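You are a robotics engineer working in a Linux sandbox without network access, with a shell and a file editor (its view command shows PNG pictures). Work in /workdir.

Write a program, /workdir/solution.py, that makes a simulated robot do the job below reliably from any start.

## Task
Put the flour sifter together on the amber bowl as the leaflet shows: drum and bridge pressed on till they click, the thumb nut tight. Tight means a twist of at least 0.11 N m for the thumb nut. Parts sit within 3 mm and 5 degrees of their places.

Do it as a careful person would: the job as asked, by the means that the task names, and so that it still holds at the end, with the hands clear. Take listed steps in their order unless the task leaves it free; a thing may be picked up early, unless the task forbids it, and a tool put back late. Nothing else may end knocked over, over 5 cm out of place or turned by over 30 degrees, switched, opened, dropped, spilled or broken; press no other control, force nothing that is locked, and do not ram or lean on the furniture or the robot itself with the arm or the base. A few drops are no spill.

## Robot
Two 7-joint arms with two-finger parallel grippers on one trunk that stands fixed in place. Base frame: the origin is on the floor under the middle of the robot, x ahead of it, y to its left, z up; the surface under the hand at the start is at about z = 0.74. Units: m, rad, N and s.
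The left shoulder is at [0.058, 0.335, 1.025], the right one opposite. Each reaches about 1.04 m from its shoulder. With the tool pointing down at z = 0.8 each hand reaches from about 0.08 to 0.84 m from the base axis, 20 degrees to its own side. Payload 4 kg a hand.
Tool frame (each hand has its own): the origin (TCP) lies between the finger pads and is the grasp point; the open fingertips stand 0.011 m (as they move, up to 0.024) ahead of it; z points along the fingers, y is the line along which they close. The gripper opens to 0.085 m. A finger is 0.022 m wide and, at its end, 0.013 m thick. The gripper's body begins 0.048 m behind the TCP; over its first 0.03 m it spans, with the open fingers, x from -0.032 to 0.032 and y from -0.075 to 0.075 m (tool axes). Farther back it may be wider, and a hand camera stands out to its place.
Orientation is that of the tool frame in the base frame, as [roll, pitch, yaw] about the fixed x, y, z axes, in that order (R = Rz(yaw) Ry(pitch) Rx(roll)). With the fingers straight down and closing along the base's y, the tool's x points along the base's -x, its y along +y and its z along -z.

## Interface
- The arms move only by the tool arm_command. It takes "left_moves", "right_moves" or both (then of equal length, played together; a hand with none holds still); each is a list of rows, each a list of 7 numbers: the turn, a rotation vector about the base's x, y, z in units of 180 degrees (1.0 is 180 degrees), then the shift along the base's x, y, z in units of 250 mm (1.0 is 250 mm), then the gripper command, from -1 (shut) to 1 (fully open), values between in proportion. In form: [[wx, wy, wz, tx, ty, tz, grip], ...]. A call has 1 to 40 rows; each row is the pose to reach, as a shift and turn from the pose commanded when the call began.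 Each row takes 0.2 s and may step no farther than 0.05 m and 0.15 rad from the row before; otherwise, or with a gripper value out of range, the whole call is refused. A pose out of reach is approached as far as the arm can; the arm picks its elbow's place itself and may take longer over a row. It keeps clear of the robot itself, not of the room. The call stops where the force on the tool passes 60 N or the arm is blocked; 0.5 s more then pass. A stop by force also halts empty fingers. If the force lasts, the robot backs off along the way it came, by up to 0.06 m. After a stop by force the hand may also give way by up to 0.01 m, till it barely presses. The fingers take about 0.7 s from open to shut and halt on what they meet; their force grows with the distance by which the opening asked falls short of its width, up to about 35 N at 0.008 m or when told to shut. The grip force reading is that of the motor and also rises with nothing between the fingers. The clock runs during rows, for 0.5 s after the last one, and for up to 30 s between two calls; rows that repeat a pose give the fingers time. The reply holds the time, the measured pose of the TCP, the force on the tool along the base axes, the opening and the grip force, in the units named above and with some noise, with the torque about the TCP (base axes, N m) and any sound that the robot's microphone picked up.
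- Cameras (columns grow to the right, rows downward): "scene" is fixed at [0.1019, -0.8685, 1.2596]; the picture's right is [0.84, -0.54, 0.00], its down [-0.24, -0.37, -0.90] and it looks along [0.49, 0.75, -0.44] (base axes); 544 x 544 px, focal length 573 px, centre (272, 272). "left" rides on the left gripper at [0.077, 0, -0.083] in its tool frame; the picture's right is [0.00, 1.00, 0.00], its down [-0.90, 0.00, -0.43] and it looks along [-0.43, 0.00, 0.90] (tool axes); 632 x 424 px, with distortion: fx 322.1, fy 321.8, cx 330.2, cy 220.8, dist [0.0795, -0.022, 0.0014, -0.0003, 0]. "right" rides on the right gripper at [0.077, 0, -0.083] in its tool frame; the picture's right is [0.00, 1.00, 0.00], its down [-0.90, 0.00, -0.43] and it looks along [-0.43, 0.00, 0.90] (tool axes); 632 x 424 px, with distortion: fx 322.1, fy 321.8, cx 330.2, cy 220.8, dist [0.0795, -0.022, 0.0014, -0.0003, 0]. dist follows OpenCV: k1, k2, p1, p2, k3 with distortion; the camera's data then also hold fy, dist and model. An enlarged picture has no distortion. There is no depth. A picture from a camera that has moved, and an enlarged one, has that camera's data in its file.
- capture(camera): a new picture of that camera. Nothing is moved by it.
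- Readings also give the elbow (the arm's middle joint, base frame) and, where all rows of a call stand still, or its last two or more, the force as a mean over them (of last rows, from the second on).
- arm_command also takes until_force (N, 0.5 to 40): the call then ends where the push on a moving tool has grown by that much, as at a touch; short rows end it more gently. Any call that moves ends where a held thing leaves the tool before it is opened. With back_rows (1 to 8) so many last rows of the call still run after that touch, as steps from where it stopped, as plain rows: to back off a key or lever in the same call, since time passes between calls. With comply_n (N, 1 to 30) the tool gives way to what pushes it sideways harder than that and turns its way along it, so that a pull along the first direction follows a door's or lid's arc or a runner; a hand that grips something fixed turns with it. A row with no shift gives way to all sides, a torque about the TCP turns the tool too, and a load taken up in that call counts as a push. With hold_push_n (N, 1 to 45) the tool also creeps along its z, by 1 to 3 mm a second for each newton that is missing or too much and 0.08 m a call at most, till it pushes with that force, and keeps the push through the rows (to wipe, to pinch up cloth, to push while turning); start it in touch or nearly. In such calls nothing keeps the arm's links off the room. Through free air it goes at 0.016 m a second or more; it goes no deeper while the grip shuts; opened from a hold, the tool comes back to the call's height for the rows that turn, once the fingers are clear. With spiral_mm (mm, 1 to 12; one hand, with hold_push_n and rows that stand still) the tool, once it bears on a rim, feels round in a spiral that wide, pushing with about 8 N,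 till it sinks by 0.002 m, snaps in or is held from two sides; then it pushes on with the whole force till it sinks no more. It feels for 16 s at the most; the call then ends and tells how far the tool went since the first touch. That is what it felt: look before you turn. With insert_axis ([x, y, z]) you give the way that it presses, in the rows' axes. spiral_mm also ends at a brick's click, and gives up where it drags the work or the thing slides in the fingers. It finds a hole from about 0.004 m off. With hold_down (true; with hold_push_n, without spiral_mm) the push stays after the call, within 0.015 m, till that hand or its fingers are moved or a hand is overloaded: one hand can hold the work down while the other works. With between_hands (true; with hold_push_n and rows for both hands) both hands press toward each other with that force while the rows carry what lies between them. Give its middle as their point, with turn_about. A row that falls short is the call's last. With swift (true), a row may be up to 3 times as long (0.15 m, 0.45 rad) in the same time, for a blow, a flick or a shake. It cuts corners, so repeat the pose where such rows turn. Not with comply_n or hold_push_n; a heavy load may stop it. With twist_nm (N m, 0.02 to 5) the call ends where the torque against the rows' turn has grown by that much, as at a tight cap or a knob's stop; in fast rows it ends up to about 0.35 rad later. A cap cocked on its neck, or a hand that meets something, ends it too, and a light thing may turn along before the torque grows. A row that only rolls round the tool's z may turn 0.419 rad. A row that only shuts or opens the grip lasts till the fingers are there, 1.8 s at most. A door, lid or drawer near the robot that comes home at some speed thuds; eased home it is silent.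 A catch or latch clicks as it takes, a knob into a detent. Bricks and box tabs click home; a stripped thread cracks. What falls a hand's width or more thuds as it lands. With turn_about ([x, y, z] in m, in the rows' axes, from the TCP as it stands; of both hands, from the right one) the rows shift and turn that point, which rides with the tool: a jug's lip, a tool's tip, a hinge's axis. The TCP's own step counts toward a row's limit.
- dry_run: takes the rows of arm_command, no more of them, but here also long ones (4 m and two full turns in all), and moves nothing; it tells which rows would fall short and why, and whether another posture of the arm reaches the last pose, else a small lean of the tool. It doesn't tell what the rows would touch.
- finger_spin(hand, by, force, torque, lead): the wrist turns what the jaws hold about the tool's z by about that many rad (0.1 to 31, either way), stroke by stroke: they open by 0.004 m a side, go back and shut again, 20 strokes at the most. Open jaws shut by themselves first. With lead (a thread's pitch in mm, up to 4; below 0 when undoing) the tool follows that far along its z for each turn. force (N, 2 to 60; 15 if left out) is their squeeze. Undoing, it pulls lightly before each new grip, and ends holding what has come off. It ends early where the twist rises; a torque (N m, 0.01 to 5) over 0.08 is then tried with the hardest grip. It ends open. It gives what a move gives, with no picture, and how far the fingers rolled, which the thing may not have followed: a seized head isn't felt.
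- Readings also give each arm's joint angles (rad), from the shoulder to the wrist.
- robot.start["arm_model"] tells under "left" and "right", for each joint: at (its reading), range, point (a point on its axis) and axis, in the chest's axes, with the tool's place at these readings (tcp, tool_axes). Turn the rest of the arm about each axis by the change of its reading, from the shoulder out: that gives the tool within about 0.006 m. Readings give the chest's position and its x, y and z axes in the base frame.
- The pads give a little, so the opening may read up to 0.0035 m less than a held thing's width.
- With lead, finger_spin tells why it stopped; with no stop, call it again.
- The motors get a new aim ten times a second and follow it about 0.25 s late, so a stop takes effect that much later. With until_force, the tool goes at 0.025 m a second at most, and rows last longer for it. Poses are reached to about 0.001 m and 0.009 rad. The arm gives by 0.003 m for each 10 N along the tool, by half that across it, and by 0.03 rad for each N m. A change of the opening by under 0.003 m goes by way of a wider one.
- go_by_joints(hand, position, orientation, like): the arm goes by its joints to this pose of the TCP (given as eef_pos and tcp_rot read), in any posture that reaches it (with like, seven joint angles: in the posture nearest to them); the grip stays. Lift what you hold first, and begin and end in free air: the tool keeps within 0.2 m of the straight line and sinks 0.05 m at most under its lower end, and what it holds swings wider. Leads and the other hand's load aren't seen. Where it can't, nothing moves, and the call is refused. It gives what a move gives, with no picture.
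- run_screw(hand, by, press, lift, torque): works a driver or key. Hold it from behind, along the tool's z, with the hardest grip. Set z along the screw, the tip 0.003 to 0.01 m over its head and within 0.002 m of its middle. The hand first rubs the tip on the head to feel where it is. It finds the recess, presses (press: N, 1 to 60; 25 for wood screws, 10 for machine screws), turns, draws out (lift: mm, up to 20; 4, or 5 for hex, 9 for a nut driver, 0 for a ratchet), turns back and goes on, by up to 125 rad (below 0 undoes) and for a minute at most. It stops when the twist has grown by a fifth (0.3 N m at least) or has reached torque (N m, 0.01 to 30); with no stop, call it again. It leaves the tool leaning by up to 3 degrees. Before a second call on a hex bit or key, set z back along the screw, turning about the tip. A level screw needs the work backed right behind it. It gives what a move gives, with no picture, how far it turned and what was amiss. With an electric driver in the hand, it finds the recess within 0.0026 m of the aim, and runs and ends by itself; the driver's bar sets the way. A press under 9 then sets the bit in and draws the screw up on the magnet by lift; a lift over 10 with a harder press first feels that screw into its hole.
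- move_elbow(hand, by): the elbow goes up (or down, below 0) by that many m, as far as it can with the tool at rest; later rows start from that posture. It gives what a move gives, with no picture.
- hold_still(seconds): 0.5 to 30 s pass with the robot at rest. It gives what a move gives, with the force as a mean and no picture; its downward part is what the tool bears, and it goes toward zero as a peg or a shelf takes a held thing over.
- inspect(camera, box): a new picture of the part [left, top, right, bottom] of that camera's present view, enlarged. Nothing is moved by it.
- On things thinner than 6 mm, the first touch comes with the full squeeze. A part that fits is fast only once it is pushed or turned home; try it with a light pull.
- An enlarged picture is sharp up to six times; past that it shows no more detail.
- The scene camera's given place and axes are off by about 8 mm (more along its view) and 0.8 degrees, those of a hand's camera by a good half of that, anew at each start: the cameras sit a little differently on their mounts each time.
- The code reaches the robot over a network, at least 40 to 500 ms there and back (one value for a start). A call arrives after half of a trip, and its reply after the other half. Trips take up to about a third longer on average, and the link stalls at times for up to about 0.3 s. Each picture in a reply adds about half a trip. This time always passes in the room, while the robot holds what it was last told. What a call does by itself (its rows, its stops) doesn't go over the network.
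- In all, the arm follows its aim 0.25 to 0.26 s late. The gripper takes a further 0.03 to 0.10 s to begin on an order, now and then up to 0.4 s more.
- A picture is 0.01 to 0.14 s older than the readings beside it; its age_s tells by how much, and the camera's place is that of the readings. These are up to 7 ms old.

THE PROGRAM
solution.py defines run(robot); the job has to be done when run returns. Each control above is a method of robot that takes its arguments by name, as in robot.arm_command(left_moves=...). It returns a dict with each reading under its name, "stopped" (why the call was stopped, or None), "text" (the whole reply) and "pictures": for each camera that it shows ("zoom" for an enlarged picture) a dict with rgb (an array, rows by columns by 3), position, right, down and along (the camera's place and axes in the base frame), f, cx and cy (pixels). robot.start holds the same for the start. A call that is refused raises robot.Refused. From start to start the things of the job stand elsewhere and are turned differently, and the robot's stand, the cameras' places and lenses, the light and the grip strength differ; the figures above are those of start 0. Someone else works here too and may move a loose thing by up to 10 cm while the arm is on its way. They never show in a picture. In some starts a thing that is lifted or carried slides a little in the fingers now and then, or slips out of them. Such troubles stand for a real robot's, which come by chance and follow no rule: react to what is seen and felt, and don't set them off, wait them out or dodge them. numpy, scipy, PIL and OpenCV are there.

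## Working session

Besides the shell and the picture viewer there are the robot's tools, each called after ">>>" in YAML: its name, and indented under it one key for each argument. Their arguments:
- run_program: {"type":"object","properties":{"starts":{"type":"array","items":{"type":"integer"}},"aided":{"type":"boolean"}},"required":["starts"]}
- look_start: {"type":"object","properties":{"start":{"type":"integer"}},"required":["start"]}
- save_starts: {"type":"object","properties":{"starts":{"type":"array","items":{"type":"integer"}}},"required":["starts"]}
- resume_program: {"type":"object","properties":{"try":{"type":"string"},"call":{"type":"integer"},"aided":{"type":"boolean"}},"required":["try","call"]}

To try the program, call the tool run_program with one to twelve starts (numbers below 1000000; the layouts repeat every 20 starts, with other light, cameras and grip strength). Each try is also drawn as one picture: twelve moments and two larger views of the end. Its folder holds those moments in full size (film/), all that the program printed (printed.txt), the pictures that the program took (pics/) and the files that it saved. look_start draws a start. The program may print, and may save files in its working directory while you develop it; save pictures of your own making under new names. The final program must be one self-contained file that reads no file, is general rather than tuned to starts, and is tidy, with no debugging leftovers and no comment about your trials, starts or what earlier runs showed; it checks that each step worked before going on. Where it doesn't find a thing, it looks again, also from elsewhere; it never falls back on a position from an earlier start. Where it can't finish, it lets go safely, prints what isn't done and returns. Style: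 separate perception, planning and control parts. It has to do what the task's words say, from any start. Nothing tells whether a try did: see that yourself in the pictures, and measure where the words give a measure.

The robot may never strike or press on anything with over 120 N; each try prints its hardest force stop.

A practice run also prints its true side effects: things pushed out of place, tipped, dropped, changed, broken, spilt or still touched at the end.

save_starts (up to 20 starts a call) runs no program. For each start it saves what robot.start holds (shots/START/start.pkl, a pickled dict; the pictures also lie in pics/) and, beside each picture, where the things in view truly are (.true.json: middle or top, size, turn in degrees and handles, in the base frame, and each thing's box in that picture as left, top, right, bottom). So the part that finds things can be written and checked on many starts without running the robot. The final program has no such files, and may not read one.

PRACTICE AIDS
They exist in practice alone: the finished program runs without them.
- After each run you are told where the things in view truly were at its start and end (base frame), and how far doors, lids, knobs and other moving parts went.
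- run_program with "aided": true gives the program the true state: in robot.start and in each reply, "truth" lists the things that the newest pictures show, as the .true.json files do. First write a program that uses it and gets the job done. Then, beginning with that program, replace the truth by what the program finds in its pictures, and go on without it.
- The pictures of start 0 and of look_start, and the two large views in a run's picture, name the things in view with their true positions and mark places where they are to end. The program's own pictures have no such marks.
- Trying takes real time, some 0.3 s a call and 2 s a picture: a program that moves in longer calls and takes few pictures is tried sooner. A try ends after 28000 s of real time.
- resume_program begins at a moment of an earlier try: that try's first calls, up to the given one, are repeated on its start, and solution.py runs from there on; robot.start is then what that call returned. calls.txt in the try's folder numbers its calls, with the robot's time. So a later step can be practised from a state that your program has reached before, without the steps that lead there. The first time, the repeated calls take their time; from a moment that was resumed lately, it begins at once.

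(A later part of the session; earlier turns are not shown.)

```bash
cd /workdir/dev; cat src/3_*.py src/4_*.py
```

```text
# ======================================================================================
# Planning
# ======================================================================================

UPPER_ARM, FOREARM, WRIST_TO_TCP = 0.4208, 0.3143, 0.31
HEADROOM = 1.36  # for the wrist, under the shelf on the wall


def heading(tool):
    """The tool's turn about the vertical, from pointing down with its camera toward the robot."""
    level = tool @ DOWN
    return np.arctan2(level[1, 0] - level[0, 1], level[0, 0] + level[1, 1])


class Posture:
    """An arm with its tool at a pose and its elbow up.

    roll is the last joint's angle, from where the camera faces away from the elbow; it cannot
    pass a half turn. strain is a cost for being near the end of any joint's range, or near the
    trunk, the other arm or the shelf.
    """

    def __init__(self, shoulder, tool, roll=None):
        self.shoulder, self.tool = shoulder, tool
        wrist = carry(tool, (0, 0, -WRIST_TO_TCP))
        reach = wrist - shoulder
        span = np.linalg.norm(reach)
        ahead = reach / span
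        upward = (0, 0, 1) - ahead[2] * ahead
        along = (UPPER_ARM ** 2 - FOREARM ** 2 + span ** 2) / (2 * span)
        elbow = along * ahead + upward / np.linalg.norm(upward) * np.sqrt(
            max(UPPER_ARM ** 2 - along ** 2, 0))
        x, y, z = (reach - elbow) @ tool[:3, :3]
        bend = np.arctan2(np.hypot(x, y), z)
        self.bearing = np.arctan2(reach[1], reach[0])
        elbow_ahead = elbow[:2] @ reach[:2] / np.linalg.norm(reach[:2])
        self.roll = np.arctan2(y, x) if roll is None else roll
        self.strain = (100 * max(0.275 - span, span - 0.71, 0)
                       + 1500 * max(0.25 - span, span - 0.727, 0) + 15 * max(0.04 - elbow_ahead, 0)
                       + 20 * max(bend - 1.9, 0.35 - bend, 0) + 3 * max(abs(self.roll) - 2.4, 0)
                       + 30 * max(0.22 - wrist[0], -np.sign(shoulder[1]) * wrist[1] - 0.2, 0)
                       + 300 * max(wrist[2] - HEADROOM, 0))

    def at(self, tool):
        return Posture(self.shoulder, tool)

    def turn_to(self, other):
        """The turn about the vertical that leads to another posture."""
        expected = other.roll - self.roll + other.bearing - self.bearing
        return expected + wrap(heading(other.tool) - heading(self.tool) - expected)

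    def effort(self, *tools):
        """A cost for visiting these poses in turn."""
        postures = [self, *map(self.at, tools)]
        return sum(0.2 * abs(a.turn_to(b)) + b.strain for a, b in zip(postures, postures[1:]))


def smooth_path(posture, waypoints, step):
    """Poses through the waypoints, close enough together to be one row each."""
    poses = [posture.tool]
    for end in waypoints:
        start, angle = poses[-1], posture.turn_to(posture.at(end))
        offset = place_of(end) - place_of(start)
        if np.linalg.norm(offset[:2]) < 0.03 and abs(wrap(angle)) < 0.3:
            angle = wrap(angle)
        else:
            posture = posture.at(end)
        lean = rotation_between(start, turn(z=-angle) @ end)
        rows = max(np.linalg.norm(offset) / step, (abs(angle) + np.linalg.norm(lean)) / 0.145)
        speeds = np.r_[0.5, np.ones(max(int(np.ceil(rows)) - 1, 0)), 0.5]
        for share in np.cumsum(speeds) / speeds.sum():
            pose = turn(z=share * angle) @ turn(*(share * lean)) @ start
            pose[:3, 3] = place_of(start) + share * offset
            poses.append(pose)
    return poses


def hand_points(opening):
    blocks = hand_blocks(opening)
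    return np.vstack([block.grid((4 if k < 2 else 9) * MM) for k, block in enumerate(blocks)])


def crowding(points, things):
    """A cost for these points being near, or inside, any of the (shape, pose)s."""
    cost = 0.0
    for shape, pose in things:
        local = carry(inverse(pose), points[points[:, 2] < pose[2, 3] + shape.height + 0.02])
        if len(local):
            gap = shape.distance(local).min() / MM
            cost += 0.25 * max(8 - gap, 0) + 6 * np.clip(2.5 - gap, 0, 3)
    return cost


def overreach(points, back):
    """A cost for reaching behind the trays, whose far edge is at back: the leaflet leans there."""
    beyond = points[:, 0] - back - np.tan(30 * DEG) * (points[:, 2] - TABLE)
    return 0.1 * max(beyond.max() / MM + 5, 0)


def skyline(things, places, girth):
    """The top of the tallest thing that may be within girth of any of these places.

    A thing may have been moved since it was seen; one without a pose may be anywhere.
    """
    return max([TABLE + TRAY_RIM] + [
        TABLE + TRAY_FLOOR + shape.height if pose is None else pose[2, 3] + shape.height
        for shape, pose in things if pose is None
        or np.linalg.norm(places[:, :2] - pose[:2, 3], axis=1).min() < shape.radius + girth + 0.1])


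def leeway(part, held):
    """The room to leave under a part that is held so: it may slide and droop in the fingers."""
    return 22 * MM + 0.15 * (np.linalg.norm(held[:2, 3]) + part.radius)


def route(start, end, things, hang, girth):
    """Waypoints over the things, for a hand that needs this much room below and around the TCP."""
    level = skyline(things, np.linspace(start[:3, 3], end[:3, 3], 30), girth) + hang
    up, over = (shift(z=max(level - pose[2, 3], 0)) @ pose for pose in (start, end))
    return [up] * int(level > start[2, 3]) + [over] + [end] * int(level > end[2, 3])


def look_pose(target, distance, yaw, swing=(0, 0, 0)):
    """A tool pose with the camera straight over the target, then swung about it."""
    tool = turn(*swing) @ turn(z=yaw) @ turn(y=CAMERA_TILT - 0.12) @ DOWN
    spot = carry(CAMERA_IN_TOOL @ turn(x=0.12), (0, 0, distance))
    return shift(*(np.asarray(target) - carry(tool, spot))) @ tool


def rank_views(posture, things, target, distance, yaw, sideways=0.0, outward=0.0, aside=0.0):
    """Look poses like the one wished for, first those that suit the arm and are in free air.

    sideways and outward: the camera's swing to the left and away, as seen from the shoulder.
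    aside: how far the target is to lie off the picture's middle.
    """
    frame = turn(z=np.arctan2(*(target - posture.shoulder)[1::-1]))
    options = []
    for more, swing, spin, less in product(np.arange(-2, 5) * 0.03, np.arange(-7, 5) / 10,
                                           (0, -0.6, 0.6), (0, 0.6)):
        tool = look_pose(target, distance + more, yaw + spin,
                         carry(frame, ((less - 1) * sideways, outward + swing, 0))) @ shift(y=aside)
        low = skyline(things, tool[None, :3, 3], 0.11) + 0.05 - tool[2, 3]
        options.append((posture.at(tool).strain + 1000 * max(low, 0)
                        + 5 * abs(more) + abs(swing) + abs(spin) + less, tool))
    return [tool for _, tool in sorted(options, key=lambda option: option[0])]


def zoom_box(picture, camera, points):
    """The part of a camera's picture that holds these points."""
    seen = carry(inverse(camera), points)
    pixels = seen[:, :2] / np.maximum(seen[:, 2:], 0.03) * picture["f"] + (picture["cx"], picture["cy"])
    size = np.array(picture["rgb"].shape[1::-1])
    low, high = np.clip([pixels.min(0), pixels.max(0)], 0, size)
    half = np.clip(((high - low + 12) / size).max(), 0.2, 1) * size / 2
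    middle = np.clip((low + high) / 2, half, size - half)
    return [int(round(v)) for v in (*(middle - half), *(middle + half))]


def frame_points(shape, pose, margin):
    """Points that enclose a shape with a margin."""
    around = margin * np.vstack([np.eye(3), -np.eye(3)])
    points = shape.edges_from(np.array([1.0, 0, 1]))[0]
    return carry(pose, (points[::3, None] + around).reshape(-1, 3))


Grasp = namedtuple("Grasp", "tool opening width penalty")


def pinch(x, tip, yaw, width, gap=9, penalty=0.0, leans=(0,)):
    """Grasps from above of a thickness at x, with the fingertips this high (mm and degrees)."""
    return [Grasp(shift(x * MM, 0, (tip + 11 * abs(np.sin(lean * DEG))) * MM) @ turn(z=yaw * DEG)
                  @ turn(y=lean * DEG) @ DOWN @ shift(z=-finger_length(width * MM)),
                  (width + 2 * gap) * MM, width * MM, penalty + abs(lean) / 8) for lean in leans]


def turned(grasps, angles):
    return [grasp._replace(tool=turn(z=angle * DEG) @ grasp.tool)
            for grasp in grasps for angle in angles]


ALL_ROUND = range(0, 360, 15)
LEANS = 0, -14, 14
GRASPS = {
    COLLAR: turned(pinch(62.8, 15.5, -90, 4.5) + pinch(62.8, 15.5, 90, 4.5), ALL_ROUND),
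    MESH: turned(pinch(0, 5, 0, 12, leans=LEANS), range(0, 360, 30)),
    DRUM: turned(pinch(58.2, 40, -90, 4.5) + pinch(58.2, 40, 90, 4.5),
                 [35, 50, 130, 145, *range(210, 331, 15)]),
    PADDLE: turned(pinch(0, 48, 0, 10, leans=LEANS), range(45, 360, 90))
    + turned(pinch(0, 48, 0, 10, penalty=0.6, leans=LEANS), range(0, 360, 90)),
    BRIDGE: turned(pinch(0, 8, 0, 28, leans=LEANS) + pinch(0, 14, 0, 28, penalty=2), (0, 180)),
    CRANK: pinch(22, 2, 0, 20, gap=7, leans=LEANS)
    + pinch(22, 2, 180, 20, gap=7, penalty=0.7, leans=LEANS)
    + [pinch(50, 14, yaw, 18, penalty=3 - np.cos(yaw * DEG))[0] for yaw in ALL_ROUND],
    NUT: turned(pinch(0, 2.5, 0, 26, gap=6) + pinch(0, 9, 0, 26, gap=6, penalty=6), ALL_ROUND),
}
# Fingertips on top of a part, to press it home; and the fingers round the nut on its thread.
PRESSES = {DRUM: turned(pinch(58.2, 62, 0, 0, gap=0), (60, 90, 120, 240, 270, 300)),
           BRIDGE: turned(pinch(0, 21, 0, 14, gap=0), range(0, 360, 30))}
NUT_HOLDS = turned(pinch(0, 3.5, 0, 26, gap=6), ALL_ROUND)


def rate_grasps(grasps, pose, goals, hover, posture, things, back):
    """Each grasp with its best goal, and a cost for lack of room and for the arm's effort.

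    hover: how far above its goal the part is brought first.
    """
    options = []
    for grasp in grasps:
        tool = pose @ grasp.tool
        efforts = [posture.effort(tool, shift(z=hover) @ goal @ grasp.tool) for goal in goals]
        goal, cost = goals[np.argmin(efforts)], grasp.penalty + min(efforts)
        hand = np.vstack([hand_points(grasp.opening), hand_points(grasp.width)[:600]])
        for points in (carry(tool, hand), carry(goal @ grasp.tool, hand)):
            cost += crowding(points, things) + overreach(points, back)
        options.append((cost, grasp, goal))
    return options


def fork_pose(crank):
    """The hand nearly level and in line with the crank, its fingers on either side of the knob."""
    return (crank @ shift(CRANK_THROW - 8 * MM, 0, 23 * MM) @ turn(y=82 * DEG) @ turn(z=np.pi)
            @ DOWN @ shift(z=-finger_length(0.03)))


# ======================================================================================
# Control
# ======================================================================================

FULL_OPENING = 0.085
GIVE = 0.3 * MM  # how far the arm yields for each newton along the tool
Load = namedtuple("Load", "part pose grasp")  # pose: that of the part in the tool's frame


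class Setback(Exception):
    """A step did not go as planned, and may be tried again."""


class Rig:
    """The robot, with its latest readings and the number of latches that it has heard take."""

    def __init__(self, robot):
        self.robot, self.reading, self.latches = robot, robot.start, 0

    def call(self, control, **arguments):
        try:
            reply = getattr(self.robot, control)(**arguments)
        except self.robot.Refused as refusal:
            raise Setback(f"{control} was refused: {refusal}") from None
        if "time_s" in reply:
            self.reading = reply
        for sounds in re.findall("heard:(.*)", reply["text"]):
            self.latches += sounds.count("snap") + sounds.count("click") - sounds.count("pop")
        return reply


class Arm:
    """Motion, gripper and camera of one arm."""

    def __init__(self, rig, side):
        self.rig, self.side = rig, side
        self.sign = 1 if side == "left" else -1
        chest = np.array(rig.reading["chest position"])
        self.shoulder = chest + rig.reading["arm_model"][side]["point"][1]
        self.mount, self.opening, self.load = np.eye(4), FULL_OPENING, None

    def read(self, name):
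        return np.array(self.rig.reading[f"{self.side}_{name}"])

    @property
    def pose(self):
        turned = Rotation.from_euler("xyz", self.read("tcp_rot")).as_rotvec()
        return shift(*self.read("eef_pos")) @ turn(*turned)

    @property
    def width(self):
        return float(self.read("gripper_width"))

    @property
    def holding(self):
        return bool(self.load) and self.width > min(2 * MM, self.load.grasp.width / 2)

    @property
    def posture(self):
        return Posture(self.shoulder, self.pose, -self.sign * self.read("joint angles")[6])

    def rows(self, start, poses):
        """The argument of a command that leads from start through these poses."""
        rows, last = [], np.zeros(3)
        for pose in poses:
            short = rotation_between(start, pose) / np.pi
            long = short * (1 - 2 / max(np.linalg.norm(short), 1e-9))
            last = min(short, long, key=lambda vector: np.linalg.norm(vector - last))
            rows.append([*last.tolist(), *((place_of(pose) - place_of(start)) / 0.25).tolist(),
                         2 * self.opening / FULL_OPENING - 1])
        return {f"{self.side}_moves": rows}

    def play(self, start, poses, **options):
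        """Run through poses given as if the arm stood at start; tells why it stopped, if it did."""
        return self.rig.call("arm_command", **self.rows(start, poses), **options)["stopped"]

    def reaches(self, *waypoints):
        """Whether the arm could go through these waypoints; it does not move."""
        start, *poses = smooth_path(self.posture, waypoints, 0.04)
        rows = self.rows(start, poses[::-(len(poses) // 30 + 1)][::-1])
        try:
            return "short" not in self.rig.call("dry_run", **rows)["text"]
        except Setback:
            return False

    def move(self, *waypoints, step=0.04):
        """Go through waypoints in free air; tells whether the arm got to the last."""
        poses = smooth_path(self.posture, waypoints, step)
        while len(poses) > 1:
            turned = np.cumsum([np.linalg.norm(rotation_between(a, b))
                                for a, b in zip(poses, poses[1:])])
            count = min(int(np.sum(turned < 3.0)), 40)
            stopped = self.play(poses[0], poses[1:count + 1])
            if stopped:
                raise Setback(f"the {self.side} arm was stopped on its way: {stopped}")
            poses = poses[count:]
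            if not self.is_at(poses[0], 8 * MM):
                return False
        return True

    @property
    def tangled(self):
        angles = self.read("joint angles")
        return angles[1] < 0 or abs(angles[[0, 2, 4]]).max() > 2.0

    def untangle(self, pose):
        """Go to a pose high in free air by the joints, into a posture with room for each."""
        like = [0, 0.5, 0, 1.5, 0, 1.3, float(-self.sign * self.posture.at(pose).roll)]
        self.rig.call("go_by_joints", hand=self.side, position=place_of(pose).tolist(), like=like,
                      orientation=Rotation.from_matrix(pose[:3, :3]).as_euler("xyz").tolist())

    def is_at(self, pose, tolerance):
        return (np.linalg.norm(place_of(pose) - place_of(self.pose)) < tolerance
                and np.linalg.norm(rotation_between(self.pose, pose)) * 0.08 < tolerance)

    def settle(self, pose, tolerance=0.8 * MM):
        """Go to a pose nearby, and take up what is left of the miss in level steps."""
        if not self.is_at(pose, tolerance) and not self.move(pose, step=0.01):
            raise Setback(f"the {self.side} arm cannot reach far enough")
        for _ in range(5):
            if apart(pose, self.pose) < tolerance:
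                break
            self.slide(0.6 * (place_of(pose) - place_of(self.pose)), 0.01)

    def slide(self, offset, step, **options):
        """Shift in a straight line by steps of this length; tells why it stopped, if it did."""
        count = int(np.clip(np.ceil(np.linalg.norm(offset) / step), 1, 40))
        poses = [shift(*(np.asarray(offset) * k / count)) for k in range(1, count + 1)]
        return self.play(np.eye(4), poses, **options)

    def rise(self, height, step=0.01):
        return self.slide((0, 0, height), step)

    def lower(self, depth, force, step=MM):
        """Go down until something pushes back with this force; tells whether it did."""
        return bool(self.slide((0, 0, -depth), step, until_force=force))

    def descend(self, height):
        """Go straight down to this height through what should be free air."""
        if self.pose[2, 3] > height and self.lower(self.pose[2, 3] - height, 4, 3 * MM):
            raise Setback(f"the {self.side} hand met something on its way down")

    def ease(self):
        """Stop pressing down."""
        if self.read("ft_force")[2] > 3:
            self.rise((self.read("ft_force")[2] - 1) * GIVE, MM)

    def push(self, force, rows=10, **options):
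        return self.play(np.eye(4), [np.eye(4)] * rows, hold_push_n=force, **options)

    def open(self, opening):
        self.opening = min(opening, FULL_OPENING)
        self.play(np.eye(4), [np.eye(4)] * 2)

    def shut(self):
        self.open(0.0)

    def screw(self, torque):
        """Run a nut down its thread; tells whether the twist rose to this torque."""
        for _ in range(7):
            stopped = self.rig.call("finger_spin", hand=self.side, by=25, force=15, torque=torque,
                                    lead=1.0)["stopped"]
            if stopped:
                return "torque asked" in stopped
        return False

    def picture(self, points=None):
        """A view of the hand camera: all of it, or enlarged round these points."""
        if points is None:
            picture = self.rig.call("capture", camera=self.side)["pictures"][self.side]
        else:
            whole = self.rig.robot.start["pictures"][self.side]
            box = zoom_box(whole, self.pose @ CAMERA_IN_TOOL @ self.mount, points)
            picture = self.rig.call("inspect", camera=self.side, box=box)["pictures"]["zoom"]
        return View(picture, self.mount, self.width)
```

```bash
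cd /workdir/dev; cat src/5_*.py
```

```text
# ======================================================================================
# The job
# ======================================================================================

# seat: height of the part's foot over that of its base. slack: how far above that it may stop
# when it has gone in. latch: which latch takes it, counted from the bottom (0 for none).
Step = namedtuple("Step", "part base seat slack latch")
STEPS = [Step(COLLAR, BOWL, 50 * MM, 2.5 * MM, 0),
         Step(MESH, COLLAR, 12.7 * MM, 2.5 * MM, 0),
         Step(DRUM, COLLAR, 16 * MM, 6 * MM, 1),
         Step(PADDLE, DRUM, 0.2 * MM, 3 * MM, 0),
         Step(BRIDGE, DRUM, 47.5 * MM, 4.5 * MM, 2),
         Step(CRANK, BRIDGE, 23.3 * MM, 3 * MM, 0),
         Step(NUT, BRIDGE, 40 * MM, 2.2 * MM, 0)]
BENCH_MIDDLE, BENCH_HALF_SIZE = np.array([0.5, 0.0]), np.array([0.35, 0.72])
HOVER = 35 * MM
NUT_TRAVEL = 6.1 * MM
TIGHT = 0.17
CRANK_PLAY = 5.5 * DEG  # each way, on the paddle's square

# Each: y of the spot looked at, and the camera's swing sideways and outward.
SWEEP = [(0.36, 0.35, -0.2), (0.36, 0, 0.25), (0.3, -0.6, 0), (0.03, 0.3, 0.1)]
# Each: distance, yaw, swing sideways and outward, and the offset from the picture's middle.
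CALIBRATION_VIEWS = [(0.42, 0, 0, 0.1, 0), (0.24, 1.7, 0.45, 0, 0), (0.34, 1.7, 0, 0, 0.14),
                     (0.26, 0, 0.45, 0, 0.11), (0.26, 0, -0.45, 0, -0.11),
                     (0.34, -1.7, 0, 0, -0.14), (0.24, -1.7, -0.45, 0, 0)]


class Bench:
    """What is known of the things on the table, and the arms' ways about it and of looking at it."""

    def __init__(self, robot):
        self.rig = Rig(robot)
        self.arms = [Arm(self.rig, side) for side in ("left", "right")]
        self.loose = {step.part: None for step in STEPS}
        self.stack, self.trays = {BOWL: None}, []
        self.parked, self.calibrated, self.surveys = set(), set(), 0
        self.depth = BENCH_MIDDLE[0]  # x of the trays' middle

    def things(self, without=None):
        known = [*self.loose.items(), *self.stack.items(), *((TRAY, pose) for pose in self.trays)]
        return [(shape, pose) for shape, pose in known if shape is not without]

    def hiding(self, shape, pose):
        """The things that may hide parts of a shape at this pose."""
        return [(other, at) for other, at in self.things(shape)
                if other not in (TRAY, BOWL) and at is not None and apart(at, pose) < 0.14]

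    def other(self, arm):
        return self.arms[arm is self.arms[0]]

    def shift_stack(self, member, pose):
        """Take it that the whole stack has gone with this member of it."""
        old = self.stack[member]
        spin = wrap(yaw_of(pose) - yaw_of(old), member.period) if member.period else 0.0
        change = upright(place_of(pose), spin) @ shift(*-place_of(old))
        self.stack = {shape: change @ at for shape, at in self.stack.items()}

    def follow_turn(self, member, views):
        """Note how a member of the stack that turns freely is turned now."""
        pose = self.stack[member]
        fit = fit_shape(member, pose, views, (1, 1, 1, 1.5, 3, 10), others=self.hiding(member, pose))
        if fit.support > 0.5:
            self.stack[member] = upright(place_of(pose), yaw_of(fit.pose))

    def fly(self, arm, end):
        part, hang, girth, step = None, 0.055, 0.1, 0.04
        if arm.load:
            part, held, step = arm.load.part, arm.load.pose, 0.025
            hang, girth = held[2, 3] + leeway(part, held), np.linalg.norm(held[:2, 3]) + part.radius
        if not arm.move(*route(arm.pose, end, self.things(part), hang, girth), step=step):
            level = skyline(self.things(part), end[None, :3, 3], 2.0) + hang + 0.05
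            arm.rise(max(level - arm.pose[2, 3], 0), step)
            arm.untangle(shift(z=max(level - end[2, 3], 0)) @ end)
            arm.move(end, step=step)

    def park(self, arm):
        if arm not in self.parked:
            rest = upright((0.37, 0.56 * arm.sign, 1.0), np.pi) @ DOWN
            self.fly(arm, rest)
            if arm.tangled:
                arm.untangle(rest)
            self.parked.add(arm)

    def travel(self, arm, end):
        self.park(self.other(arm))
        self.parked.discard(arm)
        self.fly(arm, end)

    def look(self, arm, target, *wish):
        self.park(self.other(arm))
        tools = rank_views(arm.posture, self.things(), np.asarray(target), *wish)
        self.travel(arm, next(filter(arm.reaches, (tools[k * k] for k in range(9))), tools[0]))

    def glance(self, arm, shape, guess, spread, margin=0.012):
        """One enlarged view of a thing from where the hand is, and the thing's pose in it."""
        view = arm.picture(frame_points(shape, guess, margin))
        fit = fit_shape(shape, guess, [view], spread, others=self.hiding(shape, guess))
        if not trusted(fit):
            raise Setback(f"the {shape.name} is not where it was")
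        return view, fit.pose

    def sweep(self, arm):
        """Whole pictures of an arm's half of the table, from other places each time."""
        x, views = self.depth + (0.02, -0.03, 0.06)[self.surveys % 3], []
        for y, sideways, outward in SWEEP:
            self.look(arm, (x, y * arm.sign, TABLE), 0.42, np.pi, sideways * arm.sign, outward)
            views.append(arm.picture())
        return views

    def find_tray(self, arm, views):
        middle = BENCH_MIDDLE + (0, 0.33 * arm.sign)
        return next(search_shape(TRAY, views, middle, 0.2, TABLE))

    def calibrate(self, arm, views):
        """Find how a hand's camera sits, by looking at one blue ring from many sides."""
        ring, pose = find_ring(views, BENCH_MIDDLE + (0, 0.25 * arm.sign),
                               BENCH_HALF_SIZE * (1, 0.6))
        facing = np.arctan2(*(place_of(pose) - arm.shoulder)[1::-1]) + np.pi
        close_ups = []
        for distance, yaw, *wish in CALIBRATION_VIEWS:
            self.look(arm, carry(pose, (0, 0, 0.7 * ring.height)), distance, facing + yaw, *wish)
            close_ups.append(arm.picture(frame_points(ring, pose, 0.025)))
        mount = find_mount(ring, pose, close_ups)
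        if mount is None:
            raise Setback(f"the {ring.name} did not stay still for the {arm.side} camera")
        arm.mount = mount
        for view in views:
            view.mount = mount
        self.calibrated.add(arm)

    def find(self, shape, last, views, floor):
        """A thing's pose in the views: near where it was last, else anywhere; None if not seen."""
        fits = [] if last is None else [fit_loose(shape, last, views, self.hiding(shape, last))]
        if not fits or merit(fits[0]) < CLEAR_FIT:
            fits.append(find_shape(shape, views, BENCH_MIDDLE, BENCH_HALF_SIZE, floor))
        best = max(fits, key=merit)
        return best.pose if trusted(best) else None

    def survey(self):
        """Look over the whole table with both hands and note where everything is."""
        views = []
        for arm in self.arms:
            own = self.sweep(arm)
            if not self.calibrated and abs((depth := self.find_tray(arm, own)[0, 3]) - self.depth) > 0.03:
                self.depth = depth
                own += self.sweep(arm)
            if arm not in self.calibrated:
                self.calibrate(arm, own)
            views += own
        self.surveys += 1
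        self.trays = [self.find_tray(arm, views) for arm in self.arms]
        widest = next(shape for shape in (DRUM, COLLAR, BOWL) if shape in self.stack)
        last = self.stack[widest]
        pose = self.find(widest, last, views, TABLE if last is None else last[2, 3])
        if pose is None:
            raise Setback(f"the {widest.name} is not to be seen")
        if last is None:
            self.stack[BOWL] = upright(place_of(pose))
        else:
            self.shift_stack(widest, pose)
        for part, last in self.loose.items():
            self.loose[part] = self.find(part, last, views, TABLE + 2 * MM)


class Job:
    """The leaflet's steps."""

    def __init__(self, robot):
        self.bench = Bench(robot)
        self.rig = self.bench.rig

    def goals(self, step):
        """The poses that a part may have on the stack.

        The handle faces the nearer arm, which is to turn the nut; the crank, opposite the handle,
        then faces the free hand.
        """
        stack, part = self.bench.stack, step.part
        if part is DRUM:
            yaws = [np.pi if stack[COLLAR][1, 3] < 0.025 else 0.0]
        elif part is CRANK:
            away = yaw_of(stack[DRUM]) - np.pi / 2
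            yaws = [away + wrap(yaw_of(stack[PADDLE]) - away, np.pi / 2)]
        elif part.period:
            yaws = yaw_of(stack[DRUM]) + np.arange(0, 6.2, part.period)
        else:
            yaws = np.array(ALL_ROUND) * DEG
        return [upright(place_of(stack[step.base]) + (0, 0, step.seat), yaw) for yaw in yaws]

    def top(self):
        return max(pose[2, 3] + shape.height for shape, pose in self.bench.stack.items())

    def sits(self, step, pose):
        """Whether a part at this pose has gone into its place, fastened or not."""
        goal = self.goals(step)[0]
        lowest = -3 * MM - NUT_TRAVEL * (step.part is NUT)
        return (pose is not None and apart(pose, goal) < 8 * MM
                and lowest < pose[2, 3] - goal[2, 3] < step.slack + 1.5 * MM
                and tilt_of(pose) < (13 if step.part is CRANK else 5) * DEG)

    def plan(self, arms, part, pose, grasps, goals):
        """The arm, grasp and goal that suit a part best."""
        bench = self.bench
        things = [(shape, at) for shape, at in bench.things(part) if at is not None]
        back = max(tray[0, 3] for tray in bench.trays) + 0.17
        above = shift(z=self.top() + HOVER - goals[0][2, 3])
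        options = sorted(((cost + 5 * np.linalg.norm(arm.shoulder - place_of(pose)), arm, grasp, goal)
                          for arm in arms for cost, grasp, goal in rate_grasps(
                              grasps, pose, goals, above[2, 3], arm.posture, things, back)),
                         key=lambda option: option[0])
        for _, arm, grasp, goal in options[:12]:
            bench.park(bench.other(arm))
            if arm.reaches(pose @ grasp.tool, above @ goal @ grasp.tool):
                return arm, grasp, goal
        return options[0][1:]

    def pick(self, arm, part, grasp):
        """Measure a part from two sides, grip it, and see that it is in the fingers."""
        bench, pose = self.bench, self.bench.loose[part]
        camera_side = np.cross(place_of(pose) - arm.shoulder, (pose @ grasp.tool)[:3, 0])[2]
        bench.look(arm, carry(pose, part.middle), 0.22, heading(pose @ grasp.tool),
                   -np.copysign(0.45, camera_side))
        arm.open(grasp.opening)
        first, pose = bench.glance(arm, part, pose, (3, 3, 1.5, 2, 2, 4))
        tool = pose @ grasp.tool
        bench.travel(arm, shift(z=max(arm.pose[2, 3] - tool[2, 3], 0.1)) @ tool)
        arm.descend(pose[2, 3] + part.height + 0.045)
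        second, pose = bench.glance(arm, part, pose, (2.5, 2.5, 0.7, 1, 1, 2))
        pose = fit_shape(part, pose, [first, second], (1.5, 1.5, 2, 2, 2, 1),
                         others=bench.hiding(part, pose)).pose
        if tilt_of(pose) < 2 * DEG:
            pose = upright(place_of(pose), yaw_of(pose))
        bench.loose[part], tool = pose, pose @ grasp.tool
        arm.settle(shift(z=arm.pose[2, 3] - tool[2, 3]) @ tool)
        arm.descend(tool[2, 3])
        arm.shut()
        if abs(arm.width - grasp.width) > 2.5 * MM:
            raise Setback(f"the grip on the {part.name} failed")
        arm.load = Load(part, inverse(arm.pose) @ pose, grasp)
        arm.rise(0.015, 4 * MM)
        self.measure_load(arm, arm.picture(frame_points(part, arm.pose @ arm.load.pose, 0.012)))

    def measure_load(self, arm, view):
        part = arm.load.part
        fit = fit_held(part, arm.pose @ arm.load.pose, view)
        if not arm.holding or not trusted(fit):
            raise Setback(f"the {part.name} is not in the fingers as it was")
        arm.load = arm.load._replace(pose=inverse(arm.pose) @ fit.pose)
        if tilt_of(arm.load.grasp.tool @ arm.load.pose) > 20 * DEG:
            raise Setback(f"the {part.name} hangs askew in the fingers")

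    def sight(self, arm, step, goal):
        """Over the stack, measure the held part and its base in one picture; gives the new goal."""
        bench, part = self.bench, step.part
        height = self.top() + leeway(part, arm.load.pose) - goal[2, 3]
        bench.travel(arm, shift(z=height) @ goal @ inverse(arm.load.pose))
        base = bench.stack[step.base]
        view = arm.picture(np.vstack([frame_points(part, arm.pose @ arm.load.pose, 0.01),
                                      frame_points(step.base, base, 0.006)]))
        self.measure_load(arm, view)
        hiding = [(shape, pose) for shape, pose in bench.stack.items()
                  if shape not in (step.base, BOWL)] + [(part, arm.pose @ arm.load.pose)]
        fit = fit_shape(step.base, base, [view], (3, 3, 0.6, 0, 0, 3), others=hiding)
        if fit.support < 0.5:
            raise Setback(f"the {step.base.name} is not where it was")
        bench.shift_stack(step.base, fit.pose)
        return min(self.goals(step), key=lambda new: abs(wrap(yaw_of(new) - yaw_of(goal))))

    def insert(self, arm, step, goal):
        """Lower the held part into its place; gives that place."""
        for attempt in range(4):
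            goal = self.sight(arm, step, goal)
            tool = goal @ inverse(arm.load.pose)
            arm.settle(shift(z=self.top() + 4 * MM - goal[2, 3]) @ tool, 0.5 * MM)
            arm.lower(arm.pose[2, 3] - tool[2, 3] + 4 * MM, 3)
            if attempt and arm.pose[2, 3] - tool[2, 3] > step.slack:
                arm.push(6, 3, spiral_mm=3, insert_axis=[0, 0, -1])
                arm.ease()
                arm.lower(max(arm.pose[2, 3] - tool[2, 3], 0) + 3 * MM, 3)
            if not arm.holding:
                raise Setback(f"the {step.part.name} has left the fingers")
            if arm.pose[2, 3] - tool[2, 3] < step.slack or 0 < step.latch <= self.rig.latches:
                return goal
            arm.rise(self.top() + 8 * MM - (arm.pose @ arm.load.pose)[2, 3], 3 * MM)
        raise Setback(f"the {step.part.name} does not go in")

    def press(self, arm, step, goal):
        """Press the held part on until it clicks, or until the fingers begin to slide."""
        floor = (goal @ inverse(arm.load.pose))[2, 3] - 2.5 * MM
        for _ in range(10):
            if (self.rig.latches >= step.latch or arm.pose[2, 3] < floor
                    or arm.read("ft_force")[2] > 28):
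                break
            arm.slide((0, 0, -1.5 * MM), 0.5 * MM)
        arm.ease()

    def release(self, arm):
        arm.open(arm.load.grasp.opening)
        arm.load = None
        arm.rise(0.05)

    def place(self, step):
        """Fetch a part and set it in its place."""
        bench, part = self.bench, step.part
        if bench.loose[part] is None:
            raise Setback(f"the {part.name} is not to be seen")
        arm, grasp, goal = self.plan(bench.arms, part, bench.loose[part], GRASPS[part],
                                     self.goals(step))
        self.pick(arm, part, grasp)
        goal = self.insert(arm, step, goal)
        if step.latch:
            self.press(arm, step, goal)
        bench.loose[part] = goal
        self.release(arm)

    def check(self, step):
        """See from two sides that a part sits in its place; gives the views."""
        bench, part = self.bench, step.part
        pose = bench.loose[part] = bench.stack.pop(part, bench.loose.get(part))
        arm = min(bench.arms, key=lambda arm: apart(arm.pose, pose))
        yaw, views = heading(arm.pose), []
        for sideways in (0.4, -0.4):
            bench.look(arm, carry(pose, part.middle), 0.22 + part.height / 2, yaw, sideways)
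            views.append(arm.picture(np.vstack([frame_points(part, pose, 0.012), frame_points(
                step.base, bench.stack[step.base], 0.005)])))
        fit = fit_shape(part, pose, views, (2.5, 2.5, 2, 2, 3, 3), others=bench.hiding(part, pose))
        bench.loose[part] = fit.pose
        if not trusted(fit) or not self.sits(step, fit.pose):
            raise Setback(f"the {part.name} does not sit in its place")
        del bench.loose[part]
        bench.stack[part] = upright(place_of(self.goals(step)[0]), yaw_of(fit.pose))
        bench.shift_stack(part, upright((*fit.pose[:2, 3], bench.stack[part][2, 3]), yaw_of(fit.pose)))
        for member in (PADDLE, CRANK):
            if member in bench.stack and member is not part:
                bench.follow_turn(member, views)
        return views

    def reach_down(self, arms, part, grasps, above):
        """Bring a hand to a part on the stack, this far above one of these grasps; gives its arm."""
        pose = self.bench.stack[part]
        arm, grasp, _ = self.plan(arms, part, pose, grasps, [pose])
        tool = pose @ grasp.tool
        self.bench.travel(arm, shift(z=0.04) @ tool)
        arm.open(grasp.opening)
        arm.settle(shift(z=0.03) @ tool)
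        arm.descend(tool[2, 3] + above)
        return arm

    def press_home(self, step):
        """Press a part that has not clicked yet with the fingertips, at one place after another."""
        presses = PRESSES[step.part]
        for half in (presses[:len(presses) // 2], presses[len(presses) // 2:]):
            arm = self.reach_down(self.bench.arms, step.part, half, step.slack + 3 * MM)
            arm.lower(step.slack + 0.018, 34, 0.8 * MM)
            arm.rise(0.04)
            if self.rig.latches >= step.latch:
                return
        raise Setback(f"the {step.part.name} does not click")

    def tighten(self):
        """Screw the nut tight while the other hand keeps the crank from turning.

        That leaves the crank at one end of its play, so it is then set back to the middle.
        """
        bench, stack = self.bench, self.bench.stack
        helper = max(bench.arms, key=lambda arm: arm.sign * stack[CRANK][1, 0])
        arm = self.reach_down([bench.other(helper)], NUT, NUT_HOLDS, 0)
        fork = fork_pose(stack[CRANK])
        helper.open(0.04)
        bench.parked.discard(helper)
        try:
            if (not helper.move(shift(z=0.08) @ fork @ shift(z=-0.1), fork @ shift(z=-0.04))
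                    or helper.slide(place_of(fork) - place_of(helper.pose), 3 * MM, until_force=4)):
                raise Setback("the crank's knob cannot be held")
            helper.open(0.024)
            if not arm.screw(TIGHT):
                raise Setback("the thumb nut does not get tight")
            bench.shift_stack(NUT, shift(*arm.pose[:2, 3], stack[NUT][2, 3]))
            stack[NUT] = shift(z=-NUT_TRAVEL) @ stack[NUT]
            stack[CRANK] = upright(place_of(stack[CRANK]), yaw_of(stack[DRUM]) - np.pi / 2)
            stack[PADDLE] = upright(place_of(stack[PADDLE]), yaw_of(stack[CRANK]))
            arm.rise(0.05)
            helper.open(0.02)
            for angle in (CRANK_PLAY + 2 * DEG, -2.5 * DEG):
                helper.move(fork_pose(stack[CRANK] @ turn(z=angle)), step=3 * MM)
        finally:
            helper.open(0.04)
            helper.move(helper.pose @ shift(z=-0.08))
        bench.park(helper)

    def check_nut(self, step):
        """See that the nut has gone all the way down to the crank."""
        views, stack = self.check(step), self.bench.stack
        bridge, nut = (fit_shape(part, pose, views, (2, 2, 2, 2, 2, 3),
                                 others=self.bench.hiding(part, pose)).pose for part, pose in
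                       ((BRIDGE, stack[BRIDGE]), (NUT, shift(z=-NUT_TRAVEL) @ stack[NUT])))
        if abs(nut[2, 3] - bridge[2, 3] - step.seat + NUT_TRAVEL) > 2.5 * MM:
            raise Setback("the thumb nut is not down on the crank")

    def let_go(self):
        """Put back what a hand still holds, and lift the hands off."""
        for arm in self.bench.arms:
            if arm.holding:
                tool = self.bench.loose[arm.load.part] @ inverse(arm.load.pose)
                self.bench.travel(arm, shift(z=0.025) @ tool)
                arm.lower(0.03, 3)
                self.release(arm)
            elif arm not in self.bench.parked:
                arm.load = None
                arm.open(max(arm.opening, arm.width + 0.014))
                arm.rise(np.clip(1.0 - arm.pose[2, 3], 0, 0.05))

    def attempt(self, step):
        """Do what is left to do of a step."""
        loose = self.bench.loose
        latched = 0 < step.latch <= self.rig.latches
        if step.part in loose and not latched and not self.sits(step, loose[step.part]):
            self.place(step)
        self.check(step)
        if self.rig.latches < step.latch:
            self.press_home(step)
            self.check(step)
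        if step.part is NUT:
            self.tighten()
            self.check_nut(step)

    def complete(self, step):
        """Try a step until it is done, looking the table over anew after each setback."""
        for attempt in range(6):
            try:
                if attempt:
                    self.let_go()
                if attempt or not self.bench.surveys:
                    self.bench.survey()
                self.attempt(step)
                return True
            except Setback as setback:
                print(f"Setback: {setback}.")
        return False

    def retire(self):
        """Empty both hands and take them clear of everything."""
        for _ in range(3):
            try:
                self.let_go()
                for arm in self.bench.arms:
                    self.bench.park(arm)
                return
            except Setback as setback:
                print(f"Setback: {setback}.")


def run(robot):
    job = Job(robot)
    left = list(dropwhile(job.complete, STEPS))
    job.retire()
    if left:
        print("Not done: fitting the", ", ".join(step.part.name for step in left))
    else:
        print("Done: the sifter is together and its thumb nut is tight.")
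```

```bash
cd /workdir/dev; cat hook.py; cat t_tip.py; cat e13.py; cat tl.py; cat t_survey.py; cat sm.py; cat ed.py; nproc; free -g
```

```text
# ---- development hook ----
import pickle as _pk, time as _tm, re as _re
np.set_printoptions(precision=2, suppress=True, linewidth=220)
_out=open('out.txt','w'); _log=[]; _truth={}; _state={'n':0,'pic':0,'t':0}
_print=print
def P(*a): _print(*a,file=_out,flush=True)
def print(*a):
    P('>>',*a)
    if 'not done' in str(a).lower() or 'Setback' in str(a): _print(' '.join(map(str,a))[:120])
def six(a,b): return np.r_[(place_of(b)-place_of(a))/MM,rotation_between(a,b)/DEG]
def true_pose(t):
    n=t['name'].split()[-1]; c=np.array(t['centre'],float); c[2]-=t['size'][2]/2; y=t['yaw']*DEG
    if t['tilt']==0: c[2]=t['foot_top_z'][0]
    if n=='tray': y+=np.pi/2
    return upright(c,y)@{'drum':shift(0,-.0185,0),'crank':shift(-.0247,0,0)}.get(n,np.eye(4))
_call=Rig.call
def _logged(self,control,**a):
    r=_call(self,control,**a); _state['n']+=1
    for t in r.get('truth') or []: _truth[t['name'].replace('sifter ','').replace('amber ','')]=t
    if control=='dry_run' and 'short' in r['text']: P('   DRY',r['text'][:200])
    if 'time_s' in r:
        h='left' if 'left_moves' in a or a.get('hand')=='left' else 'right' if 'right_moves' in a or a.get('hand')=='right' else _state.get('h','left'); _state['h']=h
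        extra=[l for l in r['text'].split('\n') if not _re.match(r'(time_s|left_|right_|chest|(left|right) joints allow|truth)',l)]
        o={k:v for k,v in a.items() if not k.endswith('_moves')}
        rows=a.get(h+'_moves')
        P(f"  c{_state['n']} t{r['time_s']:.0f} {control[:6]} {h[0]} {len(rows) if rows else ''} {o or ''} p{(np.array(r[h+'_eef_pos'])*1e3).round(1)} f{r[h+'_ft_force']} w{r[h+'_gripper_width']*1e3:.1f} q{np.array(r[h+'_joint angles']).round(1)}",'| '+' / '.join(extra)[:330] if extra else '')
    return r
Rig.call=_logged
_pic=Arm.picture
def _picture(self,*a,**k):
    v=_pic(self,*a,**k); _state['pic']+=1; v.id=_state['pic']; v.side=self.side; v.width=self.width; v.call=_state['n']
    _views[v.id]=dict(png=cv2.imencode('.png',v.rgb)[1].tobytes(),stated=v.stated,mount=v.mount,focal=v.focal,centre=v.centre,lens=v.lens,width=v.width,side=v.side,call=v.call,truth=dict(_truth))
    return v
_views={}
Arm.picture=_picture
_fit=fit_shape
def fit_shape(shape,guess,views,spread,pivot=None,others=(),**k):
    f=_fit(shape,guess,views,spread,pivot,others,**k)
    _log.append(dict(shape=shape.name,guess=guess,views=[v.id for v in views],spread=spread,pivot=pivot,others=[(s.name,p) for s,p in others],fit=tuple(f),k=k,mounts=[v.mount for v in views]))
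    P(f"    fit#{len(_log)-1} {shape.name} v{[v.id for v in views]} at{(place_of(f.pose)*1e3).round(1)} yaw{yaw_of(f.pose)/DEG:.1f} tilt{tilt_of(f.pose)/DEG:.1f} d{six(guess,f.pose).round(1)} sup{f.support:.2f} col{f.colour:.2f}")
    return f
_check=Job.check
def _chk(self,step):
    try:
        r=_check(self,step); print('checked',step.part.name,six(self.bench.stack[step.part],[f for f in _log if f['shape']==step.part.name][-1]['fit'][0])); return r
    finally:
        n=step.part.name
        if n in _truth: P('   TRUE',n,_truth[n]['centre'],_truth[n]['yaw'],_truth[n]['tilt'],_truth[n]['foot_top_z'])
Job.check=_chk
_cn=Job.check_nut
def _cn2(self,step):
    try: return _cn(self,step)
    finally: print('final',{n[:5]:(t['yaw'],t['tilt']) for n,t in _truth.items() if 'tray' not in n and 'leaf' not in n})
Job.check_nut=_cn2
_sm=solve_mount
def solve_mount(s):
    m,p,miss=_sm(s); print('calibrated',round(miss,1),six(np.eye(4),m)); return m,p,miss
_cg=rate_grasps
def rate_grasps(grasps,pose,goals,hover,posture,*a):
    o=_cg(grasps,pose,goals,hover,posture,*a); r=min(o,key=lambda x:x[0]); P('  option','left' if posture.shoulder[1]>0 else 'right',round(r[0],1),six(DOWN,r[1].tool).round()); return o
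_plan=Job.plan
def _plan2(self,arms,part,*a):
    r=_plan(self,arms,part,*a); print('grasp',part.name,r[0].side); return r
Job.plan=_plan2
_ml=Job.measure_load
def _ml2(self,arm,view):
    b=arm.load.pose
    try: _ml(self,arm,view)
    finally: print('in hand',six(b,arm.load.pose))
Job.measure_load=_ml2
_si=Job.sight
def _si2(self,*a):
    _state['goal']=_si(self,*a); return _state['goal']
Job.sight=_si2
_lo=Arm.lower
def _lo2(self,*a,**k):
    r=_lo(self,*a,**k)
    if self.load and 'goal' in _state: print('seated',six(_state['goal'],self.pose@self.load.pose))
    return r
Arm.lower=_lo2
_su=Bench.survey
def _su2(self):
    _su(self); print('survey',{s.name[:5]:None if p is None else (place_of(p)*1e3).round().astype(int).tolist() for s,p in self.things()})
    if self.surveys>1: print('truth',{n[:6]:(t['centre'],t['tilt']) for n,t in _truth.items() if 'tray' not in n and 'leaf' not in n})
Bench.survey=_su2
_run=run
def run(robot):
    for t in robot.start.get('truth') or []: _truth[t['name'].replace('sifter ','').replace('amber ','')]=t
    try: _run(robot)
    except Exception as e:
        import traceback; P(traceback.format_exc()); _print("CRASH",repr(e)[:200])
    finally:
        _pk.dump((_views,_log),open('log.pkl','wb'))
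        import resource; u=resource.getrusage(resource.RUSAGE_SELF); P('>> cpu',round(u.ru_utime+u.ru_stime),'MB',u.ru_maxrss//1024)
exec(open('/workdir/dev/tl.py').read())
ims=[]
for d in [x for a in sys.argv[2:] for x in sorted(glob.glob('/workdir/runs/'+a))]:
    V,L=load(d)
    l=[l for l in L if len(l['views'])>7][-1]
    views=[V[k] for k in l['views']]
    T={t['name'].split()[-1]:t for t in views[-1].truth.values()}
    for n in ['crank','nut']:
        if T[n]['tilt'] in (0,180): continue
        S=SH[n]; c=np.array(T[n]['centre']); out=f"{d[-3:]} {n} tilt{T[n]['tilt']} yaw{T[n]['yaw']}"; t=time.time(); best=None
        for rest in (STANDING,*TIPPED[S]):
            fits=[fit_loose(S,p,views) for p in islice(search_shape(S,views,np.array([.5,0]),np.array([.35,.72]),TABLE+.002,rest),4)]
            i=int(np.argmax([merit(f) for f in fits])); f=fits[i]
            mid=carry(f.pose,(.025,0,.018) if S is CRANK else (0,0,.007))
            out+=f" | #{i} {merit(f)*100:.0f} e{np.linalg.norm(mid-c)*1e3:.0f} t{tilt_of(f.pose)/DEG:.0f}"
            if best is None or merit(f)>merit(best): best=f
        print(out,f'{time.time()-t:.0f}s',flush=True)
        k=0
        for v in views:
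            p=v.project(c).astype(int)
            if v.sees(c[None],[])[0] and k<3:
                k+=1; im=cv2.resize(v.rgb,None,fx=3,fy=3,interpolation=cv2.INTER_CUBIC); tr=trace_edges(v,S,best.pose,4)
                if tr:
                    for q in tr.pixels: cv2.circle(im,(int(q[0]*3+1),int(q[1]*3+1)),0,(0,255,0),-1)
                im=cv2.copyMakeBorder(im,300,300,300,300,0); ims.append(im[p[1]*3+200:p[1]*3+400,p[0]*3+150:p[0]*3+450])
sheet(ims,'/workdir/pics/'+sys.argv[1],6,300)

def run(robot):
    job = Job(robot); b = job.bench; b.survey()
    rng = np.random.default_rng(int(b.stack[BOWL][0, 3] * 1e5))
    tops = {COLLAR: .80, MESH: .817, DRUM: .821, PADDLE: .868, BRIDGE: .897, CRANK: .897, NUT: .914}
    for part in (NUT, CRANK, BRIDGE, PADDLE, MESH, COLLAR, DRUM):
        try:
            pose = b.loose[part]
            goal = upright((*b.stack[BOWL][:2, 3], tops[part]), yaw_of(pose))
            arm, grasp, goal = job.plan(b.arms, part, pose, GRASPS[part], [goal])
            job.pick(arm, part, grasp)
            end = shift(z=leeway(part, arm.load.pose)) @ goal @ inverse(arm.load.pose)
            up = shift(z=end[2, 3] - arm.pose[2, 3]) @ arm.pose
            poses = smooth_path(arm.posture, [up, end], 0.025)[:20]
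            rows = arm.rows(poses[0], poses[1:])[arm.side + '_moves']
            k = int(rng.integers(3, 8)); rows = rows[:k + 4]
            for r in rows[k:]: r[6] = 2 * (arm.width + 0.004) / FULL_OPENING - 1
            job.rig.call('arm_command', **{arm.side + '_moves': rows})
            arm.load = None; arm.open(0.05); arm.open(0.05)
            r = job.rig.call('capture', camera='scene'); r = job.rig.call('capture', camera=arm.side)
            t = [t for n, t in _truth.items() if n.split()[-1] == part.name.split()[-1]][0]
            print('DROP', part.name, k, 'tilt', t['tilt'], 'moved', round(1e3 * np.linalg.norm(np.array(t['centre'][:2]) - carry(pose, part.middle)[:2])), 'z', t['centre'][2], 'call', _state['n'])
        except Setback as e:
            print('skip', part.name, e); job.let_go()
    b.survey()
import sys, pickle, time, glob, os
import numpy as np
np.set_printoptions(precision=2, suppress=True, linewidth=220)
exec(''.join(open(f).read() for f in sorted(glob.glob('/workdir/dev/src/[0-3]_*.py'))))
SH={'bowl':BOWL,'collar':COLLAR,'disc':MESH,'drum':DRUM,'paddle':PADDLE,'bridge':BRIDGE,'crank':CRANK,'nut':NUT,'tray':TRAY}
def true_pose(t):
    n=t['name'].split()[-1]; c=np.array(t['centre'],float); c[2]-=t['size'][2]/2; y=t['yaw']*DEG
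    if t['tilt']==0: c[2]=t['foot_top_z'][0]
    if n=='tray': y+=np.pi/2
    return upright(c,y)@{'drum':shift(0,-.0185,0),'crank':shift(-.0247,0,0)}.get(n,np.eye(4))
def draw(view,shape,pose,others=(),im=None,col=(0,255,0)):
    im=view.rgb.copy() if im is None else im
    t=trace_edges(view,shape,pose,4,others)
    if t:
        w,c=nearest_peaks(t.response); k=w.shape[1]//2
        for p,a,b in zip(t.pixels,w[:,k],c[:,k]):
            cv2.circle(im,(int(p[0]*16),int(p[1]*16)),12,col if b*np.exp(-.5*a*a)>.2 else (255,0,255),-1,cv2.LINE_AA,4)
    return im
def sheet(ims,out,cols=4,w=480):
    ims=[cv2.resize(i,(w,int(w*421/632)),interpolation=cv2.INTER_AREA) for i in ims]
    while len(ims)%cols: ims.append(ims[0]*0)
    cv2.imwrite(out,np.vstack([np.hstack(ims[i:i+cols]) for i in range(0,len(ims),cols)])[...,::-1])
def six(a,b):
    return np.r_[(place_of(b)-place_of(a))/MM,rotation_between(a,b)/DEG]
NAMES={s.name:s for s in SH.values()}
def load(d):
    V,L=pickle.load(open(d+'/log.pkl','rb'))
    class Lazy(dict):
        def __missing__(self,i):
            r=V[i]; c=r['stated']
            pic=dict(rgb=cv2.imdecode(np.frombuffer(r['png'],np.uint8),1),position=c[:3,3],right=c[:3,0],down=c[:3,1],along=c[:3,2],f=r['focal'][0],fy=r['focal'][1],cx=r['centre'][0]+.5,cy=r['centre'][1]+.5,dist=r['lens'])
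            v=View(pic,r['mount'],r['width']); v.truth=r['truth']; v.side=r['side']; v.id=i; self[i]=v; return v
    z=Lazy(); z.raw=V
    return z,L
def show(d,ids,out='/workdir/pics/m.png',cols=3,w=632):
    V,L=load(d); ims=[]
    for i in ids:
        if isinstance(i,str): im=V[int(i[1:])].rgb.copy(); cv2.putText(im,i,(4,14),0,.5,(255,255,0)); ims.append(im); continue
        l=L[i]
        for k in l['views']:
            S=NAMES.get(l['shape']) or [s for s in globals().values() if isinstance(s,Shape) and s.name==l['shape']][0]
            im=draw(V[k],S,l['fit'][0],[(NAMES[n],p) for n,p in l['others'] if n in NAMES]); cv2.putText(im,f"#{i} {l['shape']} v{k}",(4,14),0,.5,(255,255,0)); ims.append(im)
    sheet(ims,out,cols,w)
exec(open('/workdir/dev/tl.py').read())
for d in [x for a in sys.argv[1:] for x in sorted(glob.glob('/workdir/runs/'+a))]:
    if not os.path.exists(d+'/log.pkl'): continue
    V,L=load(d)
    l=[l for l in L if l['shape']=='bowl' and len(l['views'])>7][0]
    views=[V[k] for k in l['views']]
    for v,m in zip(views,l.get('mounts',[])): v.mount=m
    T={t['name'].split()[-1]:t for t in views[-1].truth.values()}
    out=d[-8:]+' '
    for n in ['bowl','collar','disc','drum','paddle','bridge','crank','nut']:
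        S=SH[n]; P=true_pose(T[n]); cell=(3 if S.radius>.055 else 2)*MM
        c=list(islice(search_shape(S,views,np.array([.5,0]),np.array([.35,.72]),cell,TABLE+(0 if n=='bowl' else .002)),12))
        rank=next((i for i,p in enumerate(c) if apart(p,P)<.008),-1)
        fits=[fit_shape(S,turn_to_handle(p,views) if S is DRUM else p,views,(2.5,2.5,2,2,2,4)) for p in c[:max(3,rank+1)]]
        false=max([0]+[merit(f) for i,f in enumerate(fits) if apart(f.pose,fits[rank].pose)>.003])
        dy=wrap(yaw_of(fits[rank].pose)-yaw_of(P),S.period)/DEG if S.period else 0
        out+=f" {n[:2]}{'#%d'%rank if rank else ''} {merit(fits[rank])*100:.0f}/{false*100:.0f}"+(f" yaw{dy:.0f}" if abs(dy)>3.5 else '')
    print(out,flush=True)
import sys,re,glob,numpy as np
for d in [x for a in sys.argv[1:] for x in sorted(glob.glob('/workdir/runs/'+a))]:
    rolled=0
    out=[d.split('start')[-1]]
    for l in open(d+'/out.txt'):
        if l.startswith('>> grasp'): out.append(' |'+l.split()[2][:4]+'-'+l.split()[-1][0])
        elif re.match('>> (in hand|seated|checked)',l):
            v=np.array(re.search(r'\[(.*?)\]',l).group(1).split(),float); a,z,r=np.linalg.norm(v[:2]),v[2],np.linalg.norm(v[3:])
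            if (a>2.5 or abs(z)>2.2 or r>3) and not (l[3]=='c' and a<2.5 and ('crank' in l and r<10 or 'nut' in l and abs(z+6)<1.2)): out.append(f" {l[3]}{a:.1f}/{z:.1f}/{r:.1f}")
        elif l.startswith('>> calib'):
            if float(l.split()[2])>2: out.append(' cal'+l.split()[2])
        elif re.match('>> (Setback|Not|Done)',l): out.append(' ['+l[3:].strip()[:5 if l[3]=='D' else 90]+']')
        elif l.startswith('>> final'):
            t=eval(l[9:])
            if t: out.append(f" cr-pa {(t['crank'][0]-t['paddl'][0]+45)%90-45:.0f} cr-dr {(t['crank'][0]-t['drum'][0]+270)%360-180:.0f} tilts {[v[1] for v in t.values()]}")
        elif 'heard' in l: out.append(' <'+re.search(r'heard: ([^/]*)',l).group(1).strip()[:30]+'>')
        elif 'fingers rolled' in l:
            rolled+=float(re.search(r'rolled: ([\d.-]+)',l).group(1).rstrip('.'))
            if 'twist' in l: out.append(f' r{rolled:.0f}!')
        elif 'DRY' in l: out.append('~')
        elif 'out of reach' in l: out.append(' SHORT')
        elif 'leant' in l or 'blocked' in l: out.append(' LEANT')
        elif 'Traceback' in l: out.append(' CRASH')
    print(re.sub(r'~+','~',''.join(out)).replace('Setback: ','').replace(' <snap>','*').replace('tilts [0, 0, 0, 1, 4, 0, 0, 1]',''))
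def sub(f,a,b,n=1):
    f='/workdir/dev/'+f
    s=open(f).read(); assert s.count(a)>=1,(f,a); assert n==0 or s.count(a)==n,(f,a,s.count(a)); open(f,'w').write(s.replace(a,b))
def between(f,a,b,new):
    f='/workdir/dev/'+f
    s=open(f).read(); i=s.index(a); j=s.index(b,i) if b else len(s); open(f,'w').write(s[:i]+new+s[j:])
2
               total        used        free      shared  buff/cache   available
Mem:               3           0           3           0           0           3
Swap:              0           0           0
```

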